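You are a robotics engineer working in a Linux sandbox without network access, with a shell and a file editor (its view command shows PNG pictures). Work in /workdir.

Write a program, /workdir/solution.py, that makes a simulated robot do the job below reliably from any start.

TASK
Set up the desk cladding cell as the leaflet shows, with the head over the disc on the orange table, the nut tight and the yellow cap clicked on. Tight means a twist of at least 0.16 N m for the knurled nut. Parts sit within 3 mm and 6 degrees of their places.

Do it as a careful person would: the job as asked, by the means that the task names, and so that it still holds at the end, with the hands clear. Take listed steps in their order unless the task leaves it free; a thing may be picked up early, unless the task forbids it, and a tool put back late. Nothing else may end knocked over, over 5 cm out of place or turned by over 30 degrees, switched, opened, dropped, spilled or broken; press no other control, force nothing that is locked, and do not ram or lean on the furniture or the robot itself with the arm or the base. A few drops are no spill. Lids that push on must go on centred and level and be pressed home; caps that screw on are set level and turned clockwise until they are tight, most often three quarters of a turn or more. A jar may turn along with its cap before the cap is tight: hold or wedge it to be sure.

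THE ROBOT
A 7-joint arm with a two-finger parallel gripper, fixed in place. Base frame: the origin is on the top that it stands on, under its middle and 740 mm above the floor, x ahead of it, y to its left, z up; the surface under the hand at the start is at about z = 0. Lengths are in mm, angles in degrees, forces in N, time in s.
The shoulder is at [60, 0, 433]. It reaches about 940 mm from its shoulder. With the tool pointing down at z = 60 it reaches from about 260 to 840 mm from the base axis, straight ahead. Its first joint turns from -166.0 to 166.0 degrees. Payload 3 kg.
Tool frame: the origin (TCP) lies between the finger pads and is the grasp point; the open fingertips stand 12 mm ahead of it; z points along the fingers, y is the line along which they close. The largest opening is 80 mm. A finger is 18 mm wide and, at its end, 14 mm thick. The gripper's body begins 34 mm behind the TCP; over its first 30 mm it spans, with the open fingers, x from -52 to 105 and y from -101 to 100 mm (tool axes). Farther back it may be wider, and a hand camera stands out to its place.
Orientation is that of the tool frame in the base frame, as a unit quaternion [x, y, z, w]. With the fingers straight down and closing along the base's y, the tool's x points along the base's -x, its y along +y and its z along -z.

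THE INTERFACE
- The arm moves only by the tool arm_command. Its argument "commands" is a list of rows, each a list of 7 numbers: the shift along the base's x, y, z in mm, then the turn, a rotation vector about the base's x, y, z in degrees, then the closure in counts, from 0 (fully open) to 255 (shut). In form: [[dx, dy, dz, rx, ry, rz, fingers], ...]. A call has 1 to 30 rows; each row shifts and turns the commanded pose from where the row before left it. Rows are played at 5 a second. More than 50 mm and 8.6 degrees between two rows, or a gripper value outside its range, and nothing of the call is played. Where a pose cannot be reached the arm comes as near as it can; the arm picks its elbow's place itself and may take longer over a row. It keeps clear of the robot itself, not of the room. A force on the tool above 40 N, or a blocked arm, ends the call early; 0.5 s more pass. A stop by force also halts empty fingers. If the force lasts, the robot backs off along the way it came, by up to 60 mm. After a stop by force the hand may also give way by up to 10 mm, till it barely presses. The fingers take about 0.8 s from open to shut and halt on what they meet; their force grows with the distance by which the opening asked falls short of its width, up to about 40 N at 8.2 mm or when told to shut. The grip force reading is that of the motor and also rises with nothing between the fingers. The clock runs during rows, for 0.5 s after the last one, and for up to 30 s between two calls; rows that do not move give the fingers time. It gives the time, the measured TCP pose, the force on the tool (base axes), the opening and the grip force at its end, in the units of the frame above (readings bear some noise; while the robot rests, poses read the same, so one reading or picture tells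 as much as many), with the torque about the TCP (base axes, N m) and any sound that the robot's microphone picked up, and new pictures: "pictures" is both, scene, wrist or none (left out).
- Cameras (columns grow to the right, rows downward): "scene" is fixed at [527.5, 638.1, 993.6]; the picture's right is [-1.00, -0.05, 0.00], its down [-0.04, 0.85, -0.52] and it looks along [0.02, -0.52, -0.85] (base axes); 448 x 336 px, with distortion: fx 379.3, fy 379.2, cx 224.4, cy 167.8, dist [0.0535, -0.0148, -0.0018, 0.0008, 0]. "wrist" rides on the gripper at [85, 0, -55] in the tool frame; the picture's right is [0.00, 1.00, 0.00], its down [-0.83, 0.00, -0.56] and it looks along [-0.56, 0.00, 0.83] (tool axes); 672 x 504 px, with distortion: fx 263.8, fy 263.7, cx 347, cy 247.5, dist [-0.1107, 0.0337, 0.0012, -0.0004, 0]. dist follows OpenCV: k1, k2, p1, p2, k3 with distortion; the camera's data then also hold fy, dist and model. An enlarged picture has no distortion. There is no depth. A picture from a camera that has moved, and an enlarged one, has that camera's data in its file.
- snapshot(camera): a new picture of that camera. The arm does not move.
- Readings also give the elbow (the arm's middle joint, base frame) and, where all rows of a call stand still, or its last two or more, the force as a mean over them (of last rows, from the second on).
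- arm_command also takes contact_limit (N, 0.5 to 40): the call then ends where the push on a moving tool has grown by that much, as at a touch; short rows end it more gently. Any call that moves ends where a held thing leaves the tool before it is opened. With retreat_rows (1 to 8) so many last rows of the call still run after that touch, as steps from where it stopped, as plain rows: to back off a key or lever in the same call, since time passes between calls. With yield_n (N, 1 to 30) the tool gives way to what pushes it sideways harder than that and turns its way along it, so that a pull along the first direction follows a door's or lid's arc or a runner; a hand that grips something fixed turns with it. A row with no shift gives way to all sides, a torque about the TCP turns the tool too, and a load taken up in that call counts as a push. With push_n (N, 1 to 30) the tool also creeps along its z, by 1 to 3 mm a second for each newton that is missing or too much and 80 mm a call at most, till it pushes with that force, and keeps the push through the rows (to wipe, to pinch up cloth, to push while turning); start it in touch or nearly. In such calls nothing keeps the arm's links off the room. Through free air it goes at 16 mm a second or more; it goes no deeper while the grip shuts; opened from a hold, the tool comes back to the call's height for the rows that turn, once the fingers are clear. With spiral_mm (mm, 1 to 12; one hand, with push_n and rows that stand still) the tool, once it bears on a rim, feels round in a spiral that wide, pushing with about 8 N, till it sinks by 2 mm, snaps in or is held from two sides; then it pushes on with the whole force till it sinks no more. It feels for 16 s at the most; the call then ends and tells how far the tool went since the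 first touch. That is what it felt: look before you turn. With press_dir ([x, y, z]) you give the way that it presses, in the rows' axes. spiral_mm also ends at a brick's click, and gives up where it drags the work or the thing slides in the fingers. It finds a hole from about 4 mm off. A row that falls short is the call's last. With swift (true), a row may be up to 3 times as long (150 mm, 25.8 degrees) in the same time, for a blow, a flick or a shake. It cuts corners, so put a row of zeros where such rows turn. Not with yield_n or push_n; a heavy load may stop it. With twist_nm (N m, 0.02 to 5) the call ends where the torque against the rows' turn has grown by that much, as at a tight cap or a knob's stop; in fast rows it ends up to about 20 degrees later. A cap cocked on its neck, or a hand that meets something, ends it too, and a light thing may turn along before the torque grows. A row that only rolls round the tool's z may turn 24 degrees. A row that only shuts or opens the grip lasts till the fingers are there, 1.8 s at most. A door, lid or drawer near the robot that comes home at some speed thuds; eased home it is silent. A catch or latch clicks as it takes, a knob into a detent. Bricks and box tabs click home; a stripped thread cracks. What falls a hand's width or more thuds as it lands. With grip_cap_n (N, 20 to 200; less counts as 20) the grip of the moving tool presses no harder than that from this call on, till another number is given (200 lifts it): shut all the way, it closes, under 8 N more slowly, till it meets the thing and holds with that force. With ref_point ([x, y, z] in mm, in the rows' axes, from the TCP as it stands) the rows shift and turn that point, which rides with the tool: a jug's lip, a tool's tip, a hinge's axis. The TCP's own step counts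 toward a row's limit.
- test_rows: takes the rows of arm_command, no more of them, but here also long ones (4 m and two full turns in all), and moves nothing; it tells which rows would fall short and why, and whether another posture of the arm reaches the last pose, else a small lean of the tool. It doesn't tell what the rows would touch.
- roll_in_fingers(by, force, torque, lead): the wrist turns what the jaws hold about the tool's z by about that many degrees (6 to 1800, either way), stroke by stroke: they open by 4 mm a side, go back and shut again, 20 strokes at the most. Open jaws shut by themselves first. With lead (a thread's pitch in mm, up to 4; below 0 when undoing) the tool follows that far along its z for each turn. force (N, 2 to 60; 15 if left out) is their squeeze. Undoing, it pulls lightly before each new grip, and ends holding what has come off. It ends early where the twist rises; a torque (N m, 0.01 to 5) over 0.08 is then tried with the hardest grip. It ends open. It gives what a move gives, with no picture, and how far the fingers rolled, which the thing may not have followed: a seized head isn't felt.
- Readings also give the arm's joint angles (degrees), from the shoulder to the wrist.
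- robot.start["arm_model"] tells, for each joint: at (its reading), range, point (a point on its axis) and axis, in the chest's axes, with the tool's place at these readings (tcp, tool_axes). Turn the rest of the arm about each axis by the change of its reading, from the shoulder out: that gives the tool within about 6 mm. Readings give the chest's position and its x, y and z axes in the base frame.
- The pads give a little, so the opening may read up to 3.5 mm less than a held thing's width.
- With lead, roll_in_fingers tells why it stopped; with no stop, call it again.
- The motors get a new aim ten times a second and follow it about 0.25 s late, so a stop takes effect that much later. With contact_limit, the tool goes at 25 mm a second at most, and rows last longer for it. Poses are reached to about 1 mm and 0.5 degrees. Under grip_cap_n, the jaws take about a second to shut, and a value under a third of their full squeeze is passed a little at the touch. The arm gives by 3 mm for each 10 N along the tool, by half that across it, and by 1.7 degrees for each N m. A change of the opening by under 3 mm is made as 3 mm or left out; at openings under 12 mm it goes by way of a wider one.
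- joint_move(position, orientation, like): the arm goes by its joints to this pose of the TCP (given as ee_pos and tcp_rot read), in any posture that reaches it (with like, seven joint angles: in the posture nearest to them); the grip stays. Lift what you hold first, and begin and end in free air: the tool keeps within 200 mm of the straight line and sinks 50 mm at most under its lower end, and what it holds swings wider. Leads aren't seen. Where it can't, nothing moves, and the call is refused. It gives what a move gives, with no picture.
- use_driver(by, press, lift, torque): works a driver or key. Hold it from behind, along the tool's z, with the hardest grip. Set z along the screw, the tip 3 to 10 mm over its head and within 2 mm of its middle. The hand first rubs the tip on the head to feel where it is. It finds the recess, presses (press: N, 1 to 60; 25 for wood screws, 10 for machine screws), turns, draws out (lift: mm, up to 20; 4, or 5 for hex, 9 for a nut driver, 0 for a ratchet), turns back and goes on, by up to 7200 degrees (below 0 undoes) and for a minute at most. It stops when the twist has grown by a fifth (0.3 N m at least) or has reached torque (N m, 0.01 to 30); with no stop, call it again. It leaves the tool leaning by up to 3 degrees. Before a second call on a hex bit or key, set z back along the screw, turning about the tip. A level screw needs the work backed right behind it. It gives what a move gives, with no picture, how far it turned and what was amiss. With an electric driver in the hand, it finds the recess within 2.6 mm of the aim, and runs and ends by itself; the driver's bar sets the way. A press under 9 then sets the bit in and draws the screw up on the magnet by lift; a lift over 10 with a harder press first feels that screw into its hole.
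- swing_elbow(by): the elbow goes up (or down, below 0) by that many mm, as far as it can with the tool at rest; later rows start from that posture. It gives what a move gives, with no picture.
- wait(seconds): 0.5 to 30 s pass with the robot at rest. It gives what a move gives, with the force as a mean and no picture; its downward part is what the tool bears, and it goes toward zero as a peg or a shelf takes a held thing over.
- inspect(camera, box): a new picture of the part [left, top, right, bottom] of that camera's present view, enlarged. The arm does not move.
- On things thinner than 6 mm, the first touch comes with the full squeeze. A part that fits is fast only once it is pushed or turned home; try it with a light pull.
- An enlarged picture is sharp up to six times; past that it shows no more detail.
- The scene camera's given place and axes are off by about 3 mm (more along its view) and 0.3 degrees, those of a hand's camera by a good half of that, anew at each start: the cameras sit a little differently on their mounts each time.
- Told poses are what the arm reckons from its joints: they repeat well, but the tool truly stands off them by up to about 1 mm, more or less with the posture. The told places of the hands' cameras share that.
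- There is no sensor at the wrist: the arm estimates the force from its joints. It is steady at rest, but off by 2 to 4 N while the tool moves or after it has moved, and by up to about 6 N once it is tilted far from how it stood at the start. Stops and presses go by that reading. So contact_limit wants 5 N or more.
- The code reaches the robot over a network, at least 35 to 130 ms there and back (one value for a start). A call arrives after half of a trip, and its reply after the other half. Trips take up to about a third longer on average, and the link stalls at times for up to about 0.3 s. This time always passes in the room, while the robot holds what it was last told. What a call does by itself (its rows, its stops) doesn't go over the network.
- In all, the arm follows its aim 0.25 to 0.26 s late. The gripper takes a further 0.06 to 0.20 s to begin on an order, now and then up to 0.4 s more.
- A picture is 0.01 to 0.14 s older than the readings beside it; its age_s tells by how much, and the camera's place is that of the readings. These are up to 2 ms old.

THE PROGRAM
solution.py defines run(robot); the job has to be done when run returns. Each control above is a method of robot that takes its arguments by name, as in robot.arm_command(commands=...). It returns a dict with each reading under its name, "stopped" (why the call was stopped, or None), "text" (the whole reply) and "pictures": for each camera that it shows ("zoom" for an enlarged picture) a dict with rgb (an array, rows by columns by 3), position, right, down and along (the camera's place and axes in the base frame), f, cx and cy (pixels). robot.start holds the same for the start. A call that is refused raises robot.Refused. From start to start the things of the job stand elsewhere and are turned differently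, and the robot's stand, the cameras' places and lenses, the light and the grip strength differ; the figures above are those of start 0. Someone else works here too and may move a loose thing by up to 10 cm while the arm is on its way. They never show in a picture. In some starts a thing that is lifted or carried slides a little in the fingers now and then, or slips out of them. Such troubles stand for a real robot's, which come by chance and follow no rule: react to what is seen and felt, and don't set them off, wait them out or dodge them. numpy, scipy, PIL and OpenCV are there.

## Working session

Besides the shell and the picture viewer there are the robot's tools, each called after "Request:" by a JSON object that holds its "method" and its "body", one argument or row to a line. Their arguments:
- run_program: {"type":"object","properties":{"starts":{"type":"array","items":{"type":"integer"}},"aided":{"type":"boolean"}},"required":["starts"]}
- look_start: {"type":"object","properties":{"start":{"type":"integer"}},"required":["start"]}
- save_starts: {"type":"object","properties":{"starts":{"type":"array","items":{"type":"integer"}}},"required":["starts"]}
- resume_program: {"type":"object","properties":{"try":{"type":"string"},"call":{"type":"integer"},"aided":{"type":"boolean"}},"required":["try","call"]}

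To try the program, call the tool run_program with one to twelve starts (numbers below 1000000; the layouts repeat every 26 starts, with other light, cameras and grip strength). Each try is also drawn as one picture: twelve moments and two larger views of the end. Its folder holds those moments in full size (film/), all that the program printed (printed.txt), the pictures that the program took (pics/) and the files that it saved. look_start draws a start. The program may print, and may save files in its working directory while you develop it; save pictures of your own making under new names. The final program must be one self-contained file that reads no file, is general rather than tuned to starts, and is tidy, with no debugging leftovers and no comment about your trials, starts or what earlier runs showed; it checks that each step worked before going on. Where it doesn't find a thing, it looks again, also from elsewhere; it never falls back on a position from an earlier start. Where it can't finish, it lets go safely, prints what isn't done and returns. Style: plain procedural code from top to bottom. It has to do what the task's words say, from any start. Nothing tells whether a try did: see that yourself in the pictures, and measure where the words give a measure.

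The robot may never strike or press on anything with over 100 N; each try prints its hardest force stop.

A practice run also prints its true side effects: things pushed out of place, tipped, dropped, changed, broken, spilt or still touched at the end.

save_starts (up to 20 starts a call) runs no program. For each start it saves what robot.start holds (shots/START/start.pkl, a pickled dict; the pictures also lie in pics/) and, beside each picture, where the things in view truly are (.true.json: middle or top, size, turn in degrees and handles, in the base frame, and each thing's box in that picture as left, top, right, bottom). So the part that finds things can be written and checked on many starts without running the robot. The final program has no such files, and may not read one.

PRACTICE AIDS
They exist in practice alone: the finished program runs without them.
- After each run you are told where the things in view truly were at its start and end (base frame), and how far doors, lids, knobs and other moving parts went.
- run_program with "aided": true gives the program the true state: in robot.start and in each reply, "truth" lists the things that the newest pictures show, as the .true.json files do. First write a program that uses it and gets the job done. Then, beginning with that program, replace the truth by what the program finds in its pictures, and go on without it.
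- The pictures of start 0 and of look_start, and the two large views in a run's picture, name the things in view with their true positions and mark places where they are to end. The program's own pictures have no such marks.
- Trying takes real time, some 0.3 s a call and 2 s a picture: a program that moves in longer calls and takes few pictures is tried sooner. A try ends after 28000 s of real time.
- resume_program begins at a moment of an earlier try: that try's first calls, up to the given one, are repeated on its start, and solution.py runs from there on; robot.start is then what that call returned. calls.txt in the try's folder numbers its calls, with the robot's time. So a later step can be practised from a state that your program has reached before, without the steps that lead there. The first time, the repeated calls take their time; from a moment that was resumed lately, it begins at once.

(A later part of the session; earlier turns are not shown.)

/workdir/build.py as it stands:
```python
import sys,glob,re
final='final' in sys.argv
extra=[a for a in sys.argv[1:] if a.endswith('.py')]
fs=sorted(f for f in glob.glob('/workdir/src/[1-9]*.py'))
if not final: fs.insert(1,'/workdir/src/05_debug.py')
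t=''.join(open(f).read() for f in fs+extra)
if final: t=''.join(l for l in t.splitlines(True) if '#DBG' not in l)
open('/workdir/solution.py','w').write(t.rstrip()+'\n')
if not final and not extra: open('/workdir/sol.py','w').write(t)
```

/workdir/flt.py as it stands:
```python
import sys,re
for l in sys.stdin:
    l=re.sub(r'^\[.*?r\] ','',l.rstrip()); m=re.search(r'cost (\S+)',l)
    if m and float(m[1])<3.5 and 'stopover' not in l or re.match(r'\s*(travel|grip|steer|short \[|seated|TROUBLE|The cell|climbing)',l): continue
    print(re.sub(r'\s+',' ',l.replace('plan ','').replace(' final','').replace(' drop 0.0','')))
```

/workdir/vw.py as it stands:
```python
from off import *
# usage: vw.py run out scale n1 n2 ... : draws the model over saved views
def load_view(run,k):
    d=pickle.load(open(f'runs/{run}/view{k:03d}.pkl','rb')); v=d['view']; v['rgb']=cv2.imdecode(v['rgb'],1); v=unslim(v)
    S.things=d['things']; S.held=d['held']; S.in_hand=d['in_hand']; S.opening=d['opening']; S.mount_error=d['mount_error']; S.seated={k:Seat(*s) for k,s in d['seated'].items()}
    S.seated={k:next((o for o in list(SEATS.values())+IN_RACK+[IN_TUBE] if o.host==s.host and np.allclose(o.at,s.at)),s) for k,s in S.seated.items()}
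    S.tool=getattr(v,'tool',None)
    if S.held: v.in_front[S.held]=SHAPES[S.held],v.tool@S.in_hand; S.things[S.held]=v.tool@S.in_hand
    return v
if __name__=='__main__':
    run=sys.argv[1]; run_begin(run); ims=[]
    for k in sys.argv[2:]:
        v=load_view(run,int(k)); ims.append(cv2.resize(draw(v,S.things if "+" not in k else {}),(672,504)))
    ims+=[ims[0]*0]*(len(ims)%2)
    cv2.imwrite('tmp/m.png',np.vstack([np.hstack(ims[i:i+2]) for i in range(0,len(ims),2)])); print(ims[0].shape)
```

```bash
cd /workdir && cat src/70_handling.py; cat src/05_debug.py; cat t54.py; cat res.py
```

```text
# ---------------------------------------------------------------- measuring close up

def mismatch(name, T, other):
    """How far apart a part's middle is in two poses, and by how much it is turned."""
    centre = middle(SHAPES[name])
    return np.linalg.norm(apply(T, centre) - apply(other, centre)), np.linalg.norm(rotation_between(alike(name, T, other), other))


def sits_on(name, seat):
    """Whether a part is in a seat. It can't be too deep, so that much of the measure is left out."""
    place = seat_pose(seat)
    shift, tilt = mismatch(name, lifted(S.things[name], np.clip((place - S.things[name])[2, 3], 0, 3)), place)
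    log("seated", name, shift, tilt, dbg_true(name, S.things[name]))  #DBG
    return shift < 2.5 and tilt < 2.5 if name in SHEETS else shift < 3 and tilt < 5


def update(name, T):
    """Notes a thing's pose. What is fixed to it or sits on it goes along."""
    change, group = T @ np.linalg.inv(S.things[name]), list(FIXED) if name in FIXED else [name]
    for other, seat in S.seated.items():
        group += [other] * (seat.host in group)
    for other in group:
        S.things[other] = change @ S.things[other]


def levelled(T, centre):
    """The pose set upright by a turn about a point."""
    return pose(centre, swing(T[:3, 2], Z)) @ pose(-centre) @ T


def forget(name):
    S.things.pop(name, None)
    S.seated.pop(name, None)


def measure_host(seat, views):
    """Refines the pose of the thing that a seat is on."""
    guesses, lean = [S.things[seat.host]], 1
    if seat.host in FIXED:
        near, frame = np.arange(-5, 6), pose(apply(S.cell, middle(SHAPES[seat.host])))
        guesses, lean = [S.cell] + scan(seat.host, S.cell, views, frame, [near, near, 0, 0, 0, (-0.6, 0, 0.6)]), 0.3
    results = [fit(seat.host, guess, views, [4, 4, 0.7, lean, lean, 2], 2 if k else 4) for k, guess in enumerate(guesses)]
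    result = max(results, key=lambda other: other.share + 0.015 * (other is results[0]))
    log("host", seat.host, "share", result.share, "moved", (result.T @ seat.at)[:3, 3] - seat_pose(seat)[:3, 3], rotation_between(S.things[seat.host], result.T))  #DBG
    if result.share > 0.3:
        update(seat.host, levelled(result.T, apply(result.T @ seat.at, Z * seat.depth)))


def measure_held(views):
    """Refines how the held part sits in the fingers, where it may have slid and turned."""
    name, before, tool = S.held, S.in_hand, views[0].tool

    def refined(guess):
        return fit(name, guess, views, [2, 0.3, 1.5, 0.3, 0.8 if name in SHEETS else 2, 0.3], 3, tool[:3, :3], 0.05)

    results = [refined(tool @ before)]
    if name in SHEETS or min(results[0].share, results[0].newest) < 0.55:
        leans = np.arange(-20, 21) * min(60 / radius(SHAPES[name]), 1.5)
        spans = np.arange(-7.5, 8, 1.5), 0, np.arange(-7.5, 23, 1.5), 0, leans, 0
        results += map(refined, scan(name, tool @ before, views, tool @ pose(PAD * Z), spans))
    result = max(results, key=lambda other: other.share + 0.08 * (other is results[0]))
    S.in_hand = np.linalg.inv(tool) @ result.T
    log("held", name, "share", result.share, len(results), "moved", apply(S.in_hand, middle(SHAPES[name])) - apply(before, middle(SHAPES[name])), rotation_between(before, S.in_hand), "first", results[0].share, results[0].newest, dbg_true(name, result.T))  #DBG
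    views[0].in_front[name] = SHAPES[name], result.T
    if max(mismatch(name, S.in_hand, before)) > 4:
        raise Trouble(f"the {name} has slid in the fingers")


def right_way_round(name, view):
    """Upends the noted pose of a part if the end that the view shows is not the one that it was taken for."""
    mark, T = f"mark of {name}", S.things[name]
    for marked, plain in ((T, upended(name, T)), (upended(name, T), T)) if name in MARKS else ():
        centre = apply(marked, middle(SHAPES[mark]))
        facing = angle(centre - apply(marked, middle(SHAPES[name])), view.T[:3, 3] - centre) < 65
        if facing and len(edges_in_view(view, mark, marked)[0]) > 35:
            share = fit(mark, marked, [view], [0.3] * 6, 1.5).share
            log("mark", name, share, marked is T)  #DBG
            S.things[name] = marked if share > 0.25 else plain


def measure_part(name, views):
    """Adds a close view of a part and refines its pose; a part that is not there is forgotten."""
    before = S.things[name]
    views.append(close_up(outline(name, before), 12))
    edge_on = name in SHEETS and abs(before[2, 1]) < 0.3
    doubt = [0.15, 3, 0.1, 1.5, 0.03, 1] if edge_on else [5, 5, 1.5, 1.5, 1.5, 3]
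    result = fit(name, before, views, doubt, 5, before[:3, :3] if edge_on else np.eye(3))
    if name == "nut":
        result = max(result, fit(name, upended(name, before), views, doubt, 5), key=lambda other: other.share)
    if result.newest < 0.45 and not edge_on:
        results = [fit(name, lifted(before, rise), views[-1:], [10, 10, 5, 3, 3, 8], 12) for rise in (0, 6, -6)]
        result = max(result, *results, key=lambda other: other.newest)
    log("part", name, "share", result.share, result.newest, "moved", apply(result.T, middle(SHAPES[name])) - apply(before, middle(SHAPES[name])), rotation_between(before, result.T))  #DBG
    if result.newest < (0.2 if name in SHEETS else 0.35):
        forget(name)
        raise Trouble(f"the {name} is not where it was")
    S.things[name] = result.T
    right_way_round(name, views[-1])


# ---------------------------------------------------------------- taking and putting

def come_over(tool, joints):
    travel(tool, inverse(tool[None], joints[None])[0][0], height_map())


def feel_down(tool, force):
    """Goes slowly to a pose till something pushes back."""
    return play(steps_between(S.aim, tool, 1.5), contact_limit=force)


def take(move):
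    name, planned = move.name, S.things[move.name]

    def tool(height):
        return lifted(S.things[name] @ move.source.stance @ move.hold, height)

    askew = 25 * abs(tool(0)[2, 1])
    set_jaws(move.width + JAW_ROOM + askew)
    come_over(tool(70), move.source.joints)
    views = []
    for height in 30, 0:
        measure_part(name, views)
        if max(mismatch(name, S.things[name], planned)) > 5:
            raise Trouble(f"the {name} lies a little differently")
        play(steps_between(S.aim, tool(height), 25), contact_limit=9)
        if max(off_by(tool(height))) > 2.5:
            raise Trouble(f"something is in the way of the fingers at the {name}")
    if name in SHEETS and move.width > 10:
        feel_down(tool(-6), 7)
    set_jaws(0)
    log("grip", name, move.width, S.opening, S.force)  #DBG
    if not -4.5 < S.opening - move.width < 2 + askew or S.opening < 1.5:
        set_jaws(move.width + JAW_ROOM + askew)
        forget(name)
        raise Trouble(f"the fingers did not get hold of the {name}")
    miss = np.linalg.inv(S.tool) @ tool(0)
    S.in_hand = nudge(np.append(miss[:3, 3], rotation_between(pose(), miss)) * [1, 0, 1, 0, 1, 0]) @ np.linalg.inv(move.hold)
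    S.held, S.held_width, S.grasp = name, min(S.opening, move.width), move.grasp
    S.seated.pop(name, None)
    line(lifted(S.aim, move.source.seat.depth + 20), stride=12)


def let_go():
    S.things[S.held], S.held = S.tool @ S.in_hand, None
    set_jaws(S.held_width + JAW_ROOM + 1)
    play(steps_between(S.aim, lifted(S.aim, 60), 15))
    S.aim = S.tool


def line_up(end):
    """Measures the held part and its seat from two heights, and steers the part down to just over the seat's mouth."""
    def stand(height):
        return lifted(seat_pose(end.seat) @ end.stance, end.seat.depth + height)

    come_over(stand(50) @ np.linalg.inv(S.in_hand), end.joints)
    views, trim = [], np.zeros(3)
    for height in 12, 8:
        both = np.concatenate([outline(S.held, S.tool @ S.in_hand), outline(S.held, stand(0))])
        views.append(close_up(both, 22))
        from_afar = close_up(both, 12, "scene")
        if end.seat.host:
            measure_host(end.seat, views)
            register([from_afar], end.seat.host, 1.5)
        measure_held([views[-1], from_afar])
        line(stand(height) @ np.linalg.inv(S.in_hand), stride=12, contact_limit=9)
    for before, height in (8, 5), (5, 2.5):
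        trim += (stand(before) - S.tool @ S.in_hand)[:3, 3] * [0.8, 0.8, 0]
        line(pose(trim) @ stand(height) @ np.linalg.inv(S.in_hand))
    log("   steer", (stand(2.5) - S.tool @ S.in_hand)[:3, 3], trim)  #DBG
    return trim + (stand(2.5) - S.tool @ S.in_hand)[:3, 3] * [0.8, 0.8, 0]


def corner_first(end, trim):
    """Dips one lower corner of a sheet into its slot, slides it to the slot's end, and lets the other corner in."""
    ground, points, ways = height_map(), np.concatenate([skin(HAND, 7), skin(fingers(S.opening), 3)]), []
    for tilt, side in product((5, 3.5, 2), (1, -1)):
        stages = (-4, 2.5 + 1.5 * tilt, tilt), (-4, 0, tilt), (3.5, 0, tilt), (3.5, max(-10, end.drop - end.seat.depth), tilt / 4)
        stands = np.array([pose([side * along, 0, end.seat.depth + rise], turn(Y, side * lean)) for along, rise, lean in stages])
        tools = pose(trim) @ seat_pose(end.seat) @ stands @ end.stance @ np.linalg.inv(S.in_hand)
        if inverse(tools, np.tile(S.joints, (len(tools), 1)))[1].all():
            ways.append((min(headroom(ground.tight, tools, points).min(), 3) + tilt / 3
                         + np.clip(headroom(ground.wide, tools, points).min(), 0, 8) / 20, tools))
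    log("   corner", [round(float(way[0]), 1) for way in ways])  #DBG
    if ways:
        tools = max(ways, key=lambda way: way[0])[1]
        line(tools[0], stride=8)
        for first, last in zip(tools, tools[1:]):
            feel_down(last @ np.linalg.inv(first) @ S.aim, 8)


def lower(end):
    """Lowers the held part into its seat, and feels for the hole if it catches on the rim."""
    trim, sheet = line_up(end), S.held in SHEETS
    goal = lifted(seat_pose(end.seat) @ end.stance, end.drop + LAST_BIT.get(S.held, 0) * (end.seat is SEATS[S.held]))
    if end.drop:
        goal = lifted(goal, np.clip(4 - headroom(height_map().tight, goal[None] @ np.linalg.inv(S.in_hand), skin(HAND, 7))[0], 0, 2.5))

    def caught():
        log("short", (S.tool @ S.in_hand - goal)[:3, 3], S.force)  #DBG
        allowed = 0.56 * (end.seat.depth - end.drop) if sheet else max(min(0.55 * end.seat.depth, 4.5), end.drop)
        return end.seat.host and (S.tool @ S.in_hand - goal)[2, 3] > allowed

    if sheet and end.seat.at[2, 2] > 0.9:
        corner_first(end, trim)
    bottom = pose(trim - Z * (2 if end.drop == 0 else 0)) @ goal @ np.linalg.inv(S.in_hand)
    feel_down(bottom, 7)
    if caught():
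        feel_down(bottom, 10)
    if caught() and not sheet:
        play([np.zeros(6)] * 5, push_n=10, spiral_mm=3, press_dir=[0, 0, -1])
    check_arrival(S.tool, {"stopped": None})
    if caught():
        raise Trouble(f"the {S.held} does not go in")


def ease_off():
    """Takes back the part of the last move that only pressed."""
    give = (S.tool - S.aim)[:3, 3]
    play(steps_between(S.aim, pose([*give[:2] * (S.held in SHEETS), max(give[2], 0)]) @ S.aim, 5))


def roll(degrees, torque):
    reply = note(S.robot.roll_in_fingers(by=degrees, force=30, torque=torque, lead=1.25))
    S.aim, S.closure = S.tool, closure_for(S.opening)
    return reply["stopped"]


def tighten_nut():
    """Turns the nut down till the twist is past what makes it tight, and then a little harder if the grip allows."""
    for _ in range(6):
        stop = roll(1800, 0.21)
        if stop:
            break
    tight = "torque asked for" in str(stop)
    if tight:
        roll(90, 0.3)
    return tight


def click_cap():
    """Presses harder step by step, as the arm gives about 3 mm for 10 N, till the cap is heard to snap on."""
    for _ in range(8):
        if "snap" in S.heard or (S.tool - S.aim)[2, 3] > 9 or play([[0, 0, -1, 0, 0, 0]] * 2)["stopped"]:
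            break
    return "snap" in S.heard


def look_at_seat(name, seat):
    """Looks from a little way off whether a part is in a seat or on its rim, and tells how well the best pose fits."""
    place, sheet = seat_pose(seat), name in SHEETS
    look_down(place[:3, 3], max(place[2, 3] + 250, 380), height_map(), place[:3, 1] if sheet else None)
    views = [close_up(outline(name, place), 25, camera) for camera in ("wrist", "scene")]
    if sheet:
        measure_host(seat, views[:1])
    register(views[1:], seat.host, 1.5)
    place, heights = seat_pose(seat), np.arange(0, seat.depth + 3, 2)
    if sheet:
        spans = np.arange(-14, 15, 2), 0, heights, np.arange(-8, 8.1, 1), np.arange(-6, 6.1, 1), 0
    else:
        spans = np.arange(-6, 7, 1.5), np.arange(-6, 7, 1.5), heights, 0, 0, 0
    foot = levelled(place, apply(place, middle(SHAPES[name])))
    foot[2, 3] = outline(name, place)[:, 2].min()
    results = [fit(name, guess, views, [3, 3, 2, 1.5, 1.5, 1.5], 3) for guess in [place] + scan(name, place, views, foot, spans)]
    best = max(results, key=lambda result: result.share + 0.02 * (result is results[0]))
    log("at seat", name, seat.host, [round(float(r.share), 2) for r in results], apply(np.linalg.inv(seat_pose(seat)) @ best.T, middle(SHAPES[name])) - middle(SHAPES[name]), rotation_between(pose(), np.linalg.inv(seat_pose(seat)) @ best.T))  #DBG
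    if best.share > 0.45 and (name in PANELS or colour_fits(name, best.T, views[:1])):
        S.things[name] = best.T
        right_way_round(name, views[0])
    else:
        forget(name)


def put(end):
    name, seat, fasten = S.held, end.seat, {"nut": tighten_nut, "cap": click_cap}.get(S.held)
    S.heard = ""
    lower(end)
    if fasten and seat.host:
        if not fasten():
            raise Trouble(f"the {name} does not get fast")
        S.seated[name] = seat
    ease_off()
    if name in TOWARD_POST and seat.host:
        play([[*S.things["cell"][:3, :2] @ TOWARD_POST[name], 0, 0, 0]])
    let_go()
    S.things[name] = alike(name, seat_pose(seat), S.things[name])
    if name in SHEETS and seat.host:
        look_at_seat(name, seat)
    elif name not in S.seated:
        measure_part(name, [])
    if seat.host:
        if name not in S.things or not sits_on(name, seat):
            if name in LOOSE:
                forget(name)
            raise Trouble(f"the {name} does not sit right")
        S.seated[name] = seat


def push(name):
    stroke = plan_push(name)
    if not stroke:
        forget(name)
        raise Trouble(f"there is no way to take the {name}")
    start, end, joints, opening = stroke
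    set_jaws(opening)
    come_over(lifted(start, 70), joints)
    before = S.things[name]
    measure_part(name, [])
    shift = pose((S.things[name] - before)[:3, 3] * [1, 1, 0])
    line(shift @ start, contact_limit=9)
    forget(name)
    line(shift @ end, contact_limit=12)
    line(pose(8 * unit((start - end)[:3, 3])) @ S.aim, lifted(S.aim, 70))
# ---- debugging aids, left out of the final build
import os, pickle, time, sys
np.set_printoptions(precision=2, suppress=True, linewidth=220)
DBG = SimpleNamespace(file=None, t0=time.time(), truth={}, sim=0, n=0, quiet=False, colour=False, save=True)
def log(*a):
    if DBG.quiet: return
    if DBG.file is None: DBG.file = open("log.txt", "w")
    print(f"[{DBG.sim:.0f}s {time.time()-DBG.t0:.0f}r]", *[round(float(x), 2) if isinstance(x, (float, np.floating)) else x for x in a], file=DBG.file, flush=True)
def dbg_reply(r):
    DBG.sim = r["time"]; DBG.n += 1
    odd = [l for l in r["text"].split("\n") if l.split(":")[0] not in ("time", "ee_pos", "tcp_rot", "force", "moment", "opening", "grip_force", "joint angles", "elbow", "chest position", "chest axes", "joints allow a turn about the tool's z of", "mean force", "stops so far")]
    log("   .", r["ee_pos"], "F", r["force"], "op", r["opening"], r["grip_force"], "q", np.round(r["joint angles"]).astype(int), *odd)
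    seen = {}; DBG.latest = r.get("truth", [])
    for t in r.get("truth", []):
        k = t["name"]; seen[k] = seen.get(k, 0) + 1; k += str(seen[k])
        old = DBG.truth.get(k)
        if old and "panel" not in k and (np.linalg.norm(np.subtract(old["centre"], t["centre"])) > 1.5 or abs(old["tilt"] - t["tilt"]) > 1):
            log("      truth", t["name"], t["centre"], "yaw", t["yaw"], "tilt", t["tilt"])
        DBG.truth[k] = t
def dump(name, what):
    pickle.dump(what, open(name + ".pkl", "wb"))


def dbg_view(view):
    if DBG.quiet or not DBG.save: return
    DBG.views = getattr(DBG, "views", 0) + 1
    d = {k: v for k, v in vars(view).items() if k != "soft"}
    d["rgb"] = cv2.imencode(".png", d["rgb"])[1]
    dump(f"view{DBG.views:03d}", dict(view=d, things=dict(S.things), held=S.held, in_hand=getattr(S, "in_hand", None), opening=S.opening, mount_error=S.mount_error, seated={k: tuple(v) for k, v in S.seated.items()}))
    log("      view", DBG.views)


TRUE_NAMES = dict(disc="workpiece", block="die", collar="collar", arm="head arm", nut="nut", nozzle="nozzle", body="body", lens="lens", cap="dust", guard="guard")
def dbg_true(name, T):
    c = apply(T, middle(SHAPES[name]))
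    ts = [t for t in getattr(DBG, "latest", []) if TRUE_NAMES.get(name, "panel") in t["name"]]
    if not ts: return "unseen"
    t = min(ts, key=lambda t: np.linalg.norm(t["centre"] - c))
    return f"TRUE-EST {np.round(t['centre'] - c, 1)} tilt {t['tilt']}/{angle(T[:3, 2], Z):.1f}"
def dbg_final():
    seen = []
    for cam in "scene", "wrist":
        S.robot.snapshot(camera=cam); note(S.robot.wait(seconds=0.5)); seen += DBG.latest
    DBG.latest, ideal, out = seen, dict(S.things), []
    for name, seat in SEATS.items():
        ideal[name] = ideal[seat.host] @ seat.at
        out.append(name + " " + dbg_true(name, ideal[name]).replace("TRUE-EST ", "").split("/")[0])
    log("FINAL", "; ".join(out))
from vw import *
run=sys.argv[1]; run_begin(run); ks=list(map(int,sys.argv[2].split(',')))
views=[load_view(run,k) for k in ks]; S.things.pop('guard',None); S.held=None
for n in sys.argv[3:]: S.things.pop(n)
spot=patch_of('guard',uncovered(views[0],FIXED+SHEETS),25,1200)
T=S.things['guard']=max([search_guard(views,spot) for _ in range(2)],key=lambda r:r.surplus).T
print('in cell',unapply(S.cell,apply(T,middle(SHAPES['guard']))),'robot',unapply(S.cell,S.shoulder))
ground=height_map(['guard']); H,W,C=grasps('guard'); stands,_=stances('guard',Seat(None,T,20,0),False)
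tools=(stands[:,None]@H[W>10]).reshape(-1,4,4); hs=np.tile(H[W>10],(len(stands),1,1)); ok=tools[:,2,2]<-.42; tools,hs=tools[ok],hs[ok]
jaws=np.concatenate([skin(fingers(52+r),3) for r in (1,JAW_ROOM)]); a=headroom(ground.tight,tools,jaws); b=headroom(ground.tight,tools,skin(HAND,7))-3; j,e=postures(tools,ground,70)
for k in np.flatnonzero(a>0): print(apply(hs[k],PAD*Z).round(),round(angle(-Z,tools[k,:3,2])),tools[k,:3,3].round(),'cam',tools[k,2,0].round(1),'jaws',a[k].round(1),'hand',b[k].round(),'effort',e[k].round(1))
t=time.time(); print(plan('guard',SEATS['guard']) is not None, time.time()-t); print(list(corridors(apply(T,skin(SHAPES['guard'],5)),ground))); print(plan_push('guard') is not None)
# usage: res.py RUN VIEW 'code' : builds solution.py that goes on from the state saved with that view
import sys,pickle,base64,subprocess,re,os,textwrap,numpy as np
run,k,code=sys.argv[1],int(sys.argv[2]),sys.argv[3]
d=pickle.load(open(f'runs/{run}/view{k:03d}.pkl','rb')); d.pop('view')
st=pickle.load(open(f"shots/{int(run.split('start')[1])%26}/start.pkl",'rb')); st={a:b for a,b in st.items() if a!='truth'}
for p in st['pictures'].values(): p['rgb']=np.asarray(p['rgb']).shape
scene=None
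for j in range(k,0,-1):
    v=pickle.load(open(f'runs/{run}/view{j:03d}.pkl','rb'))['view']
    if v.get('slack'): scene=v['T']; break
if os.path.exists(f'tmp/{run}_scene.npy'): scene=np.load(f'tmp/{run}_scene.npy')
def plain(x):
    return {a:plain(b) for a,b in x.items()} if isinstance(x,dict) else [plain(a) for a in x] if isinstance(x,(list,tuple)) else x.tolist() if hasattr(x,'tolist') else x
open('tmp/extra.py','w').write(f'''

def run(robot):
    d, st, scene = {plain(d)!r}, {plain(st)!r}, {plain(scene)!r}
    for p in st["pictures"].values(): p["rgb"] = np.zeros(p["rgb"], np.uint8)
    begin(SimpleNamespace(start=st)); S.robot = robot; note(robot.wait(seconds=0.5)); S.aim = S.tool
    S.closure = closure_for(S.opening); S.cameras["scene"].T = np.array(scene)
    S.things = {{k: np.array(T) for k, T in d["things"].items()}}; S.mount_error = np.array(d["mount_error"])
    S.seated = {{k: next(o for o in list(SEATS.values()) + IN_RACK + [IN_TUBE] if o.host == s[0] and np.allclose(o.at, s[1])) for k, s in d["seated"].items()}}
    try:
{textwrap.indent(code,' '*8)}
    except Trouble as trouble:
        print("Gave up:", trouble)
    withdraw()
    dbg_final()
''')
subprocess.run(['python3','build.py','tmp/extra.py'])
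t=None
for l in open(f'runs/{run}/log.txt'):
    if re.search(rf'\bview {k}$',l.strip()): t=int(re.match(r'\[(\d+)s',l)[1])
print([l.strip() for l in open(f'runs/{run}/calls.txt') if re.match(r'\d+ [\d.]+ s',l) and abs(float(l.split()[1])-t)<1.2])
```

```bash
cd /workdir && sed -i 's/S.things = {{k: np.array(T) for k, T in d\["things"\].items()}};/& S.cell = S.things["cell"]; S.tour = [];/' res.py && grep -n "S.cell" res.py fake.py off.py; grep -n "def survey" -A12 fake.py; time python3 t54.py 031_start6 66,67,68 collar 2>&1 | tail -12; python3 vw.py 031_start6 66 67 68
```

```text
res.py:21:    S.things = {{k: np.array(T) for k, T in d["things"].items()}}; S.cell = S.things["cell"]; S.tour = []; S.mount_error = np.array(d["mount_error"])
off.py:46:    S.things=pickle.load(open(f'runs/{run}/things.pkl','rb')); S.cell=S.things['cell']
29:def survey():
30-    S.things=pickle.load(open(f'tmp/things{S.n}.pkl','rb'))
31-    S.things['wall']=S.things['cell']
32-    for k,s in zip(['guard']+PANELS,IN_RACK): S.seated[k]=s
33-sol.survey=survey
34-def la(n): raise Trouble('missing '+n)
35-sol.look_again=la
36-if __name__=='__main__':
37-  for n in map(int,sys.argv[1:]):
38-    print('== start',n); S.n=n; t=time.time()
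39-    run(Fake(pickle.load(open(f'shots/{n}/start.pkl','rb')))); print('time',round(time.time()-t))
[0s 0r] patch guard [285.14  -8.11  25.  ] 8357.68
[0s 1r]    cand guard [289.4   -9.61  25.47] [288.87  -9.72  15.52] normal [0.25 0.32 0.91] 0.7 183
[0s 2r]    cand guard [290.09 -10.35  25.24] [288.87  -9.72  15.51] normal [0.25 0.32 0.91] 0.7 183
in cell [ -98.73 -202.86   15.52] robot [-267.25 -358.17  433.3 ]
False 7.743018627166748
[]
False
(504, 672, 3)
real	0m11.039s
user	0m11.530s
sys	0m0.265s
```

View /workdir/tmp/m.png

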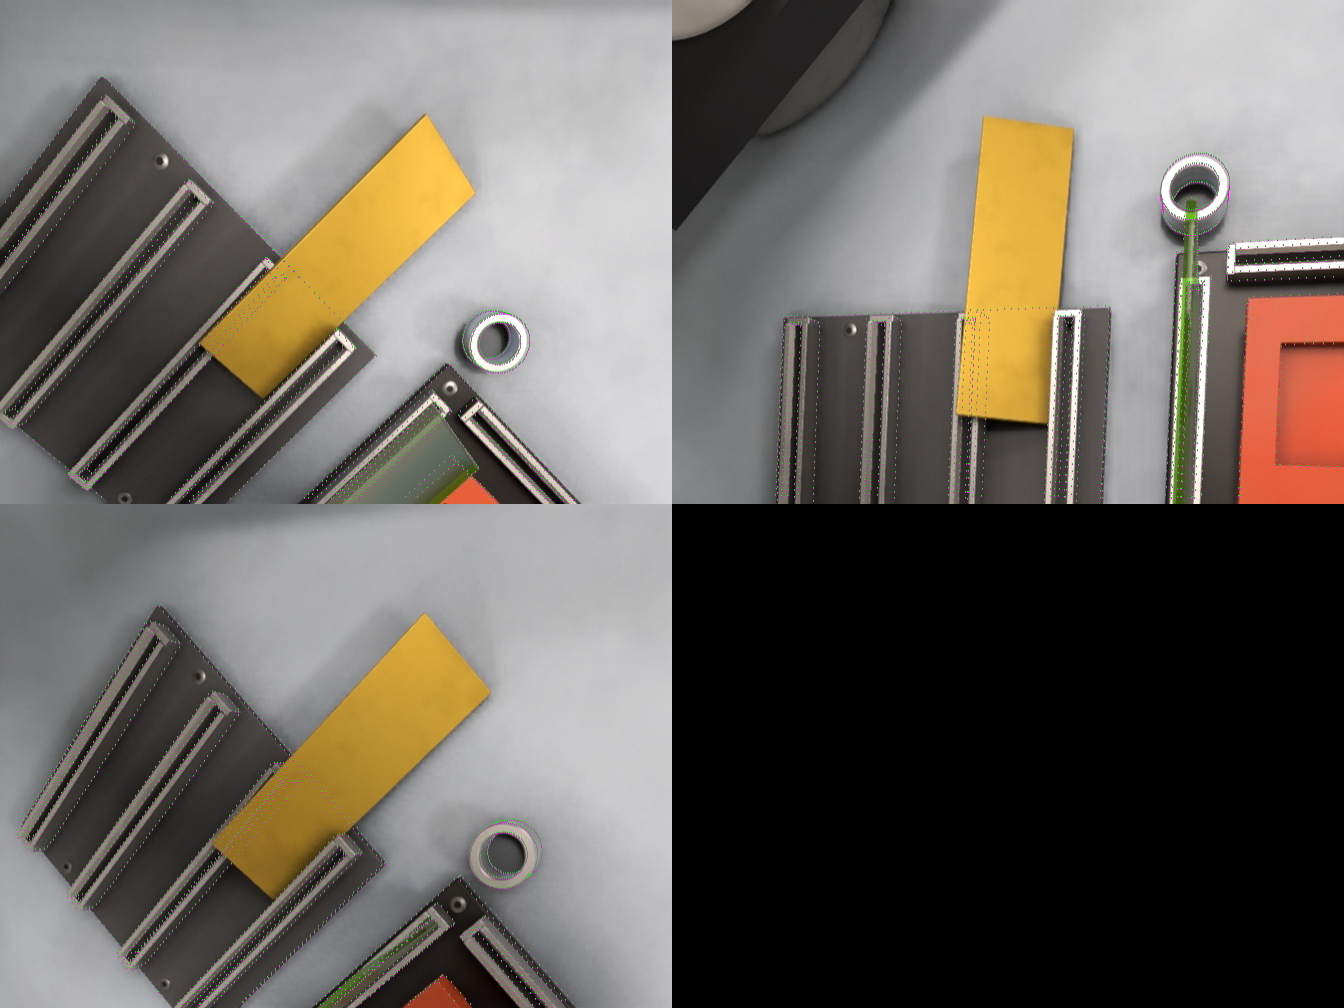

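```bash
cd /workdir && sed -i "s/    S.things\['wall'\]=S.things\['cell'\]/    S.things['wall']=S.cell=S.things['cell']/" fake.py && python3 build.py && (timeout 400 python3 fake.py 3 | python3 flt.py | tail -5)
```

```text
 corner [4.7, 5.1, 4.2, 4.6, 4.1, 4.1]
 corner [5.1, 5.1, 4.6, 4.6, 4.1, 4.1]
 corner [5.1, 5.1, 4.6, 4.6, 4.1, 4.1]
 corner [-90.9, 5.1, -78.3, 4.6, -65.6, 3.7]
time 75
```

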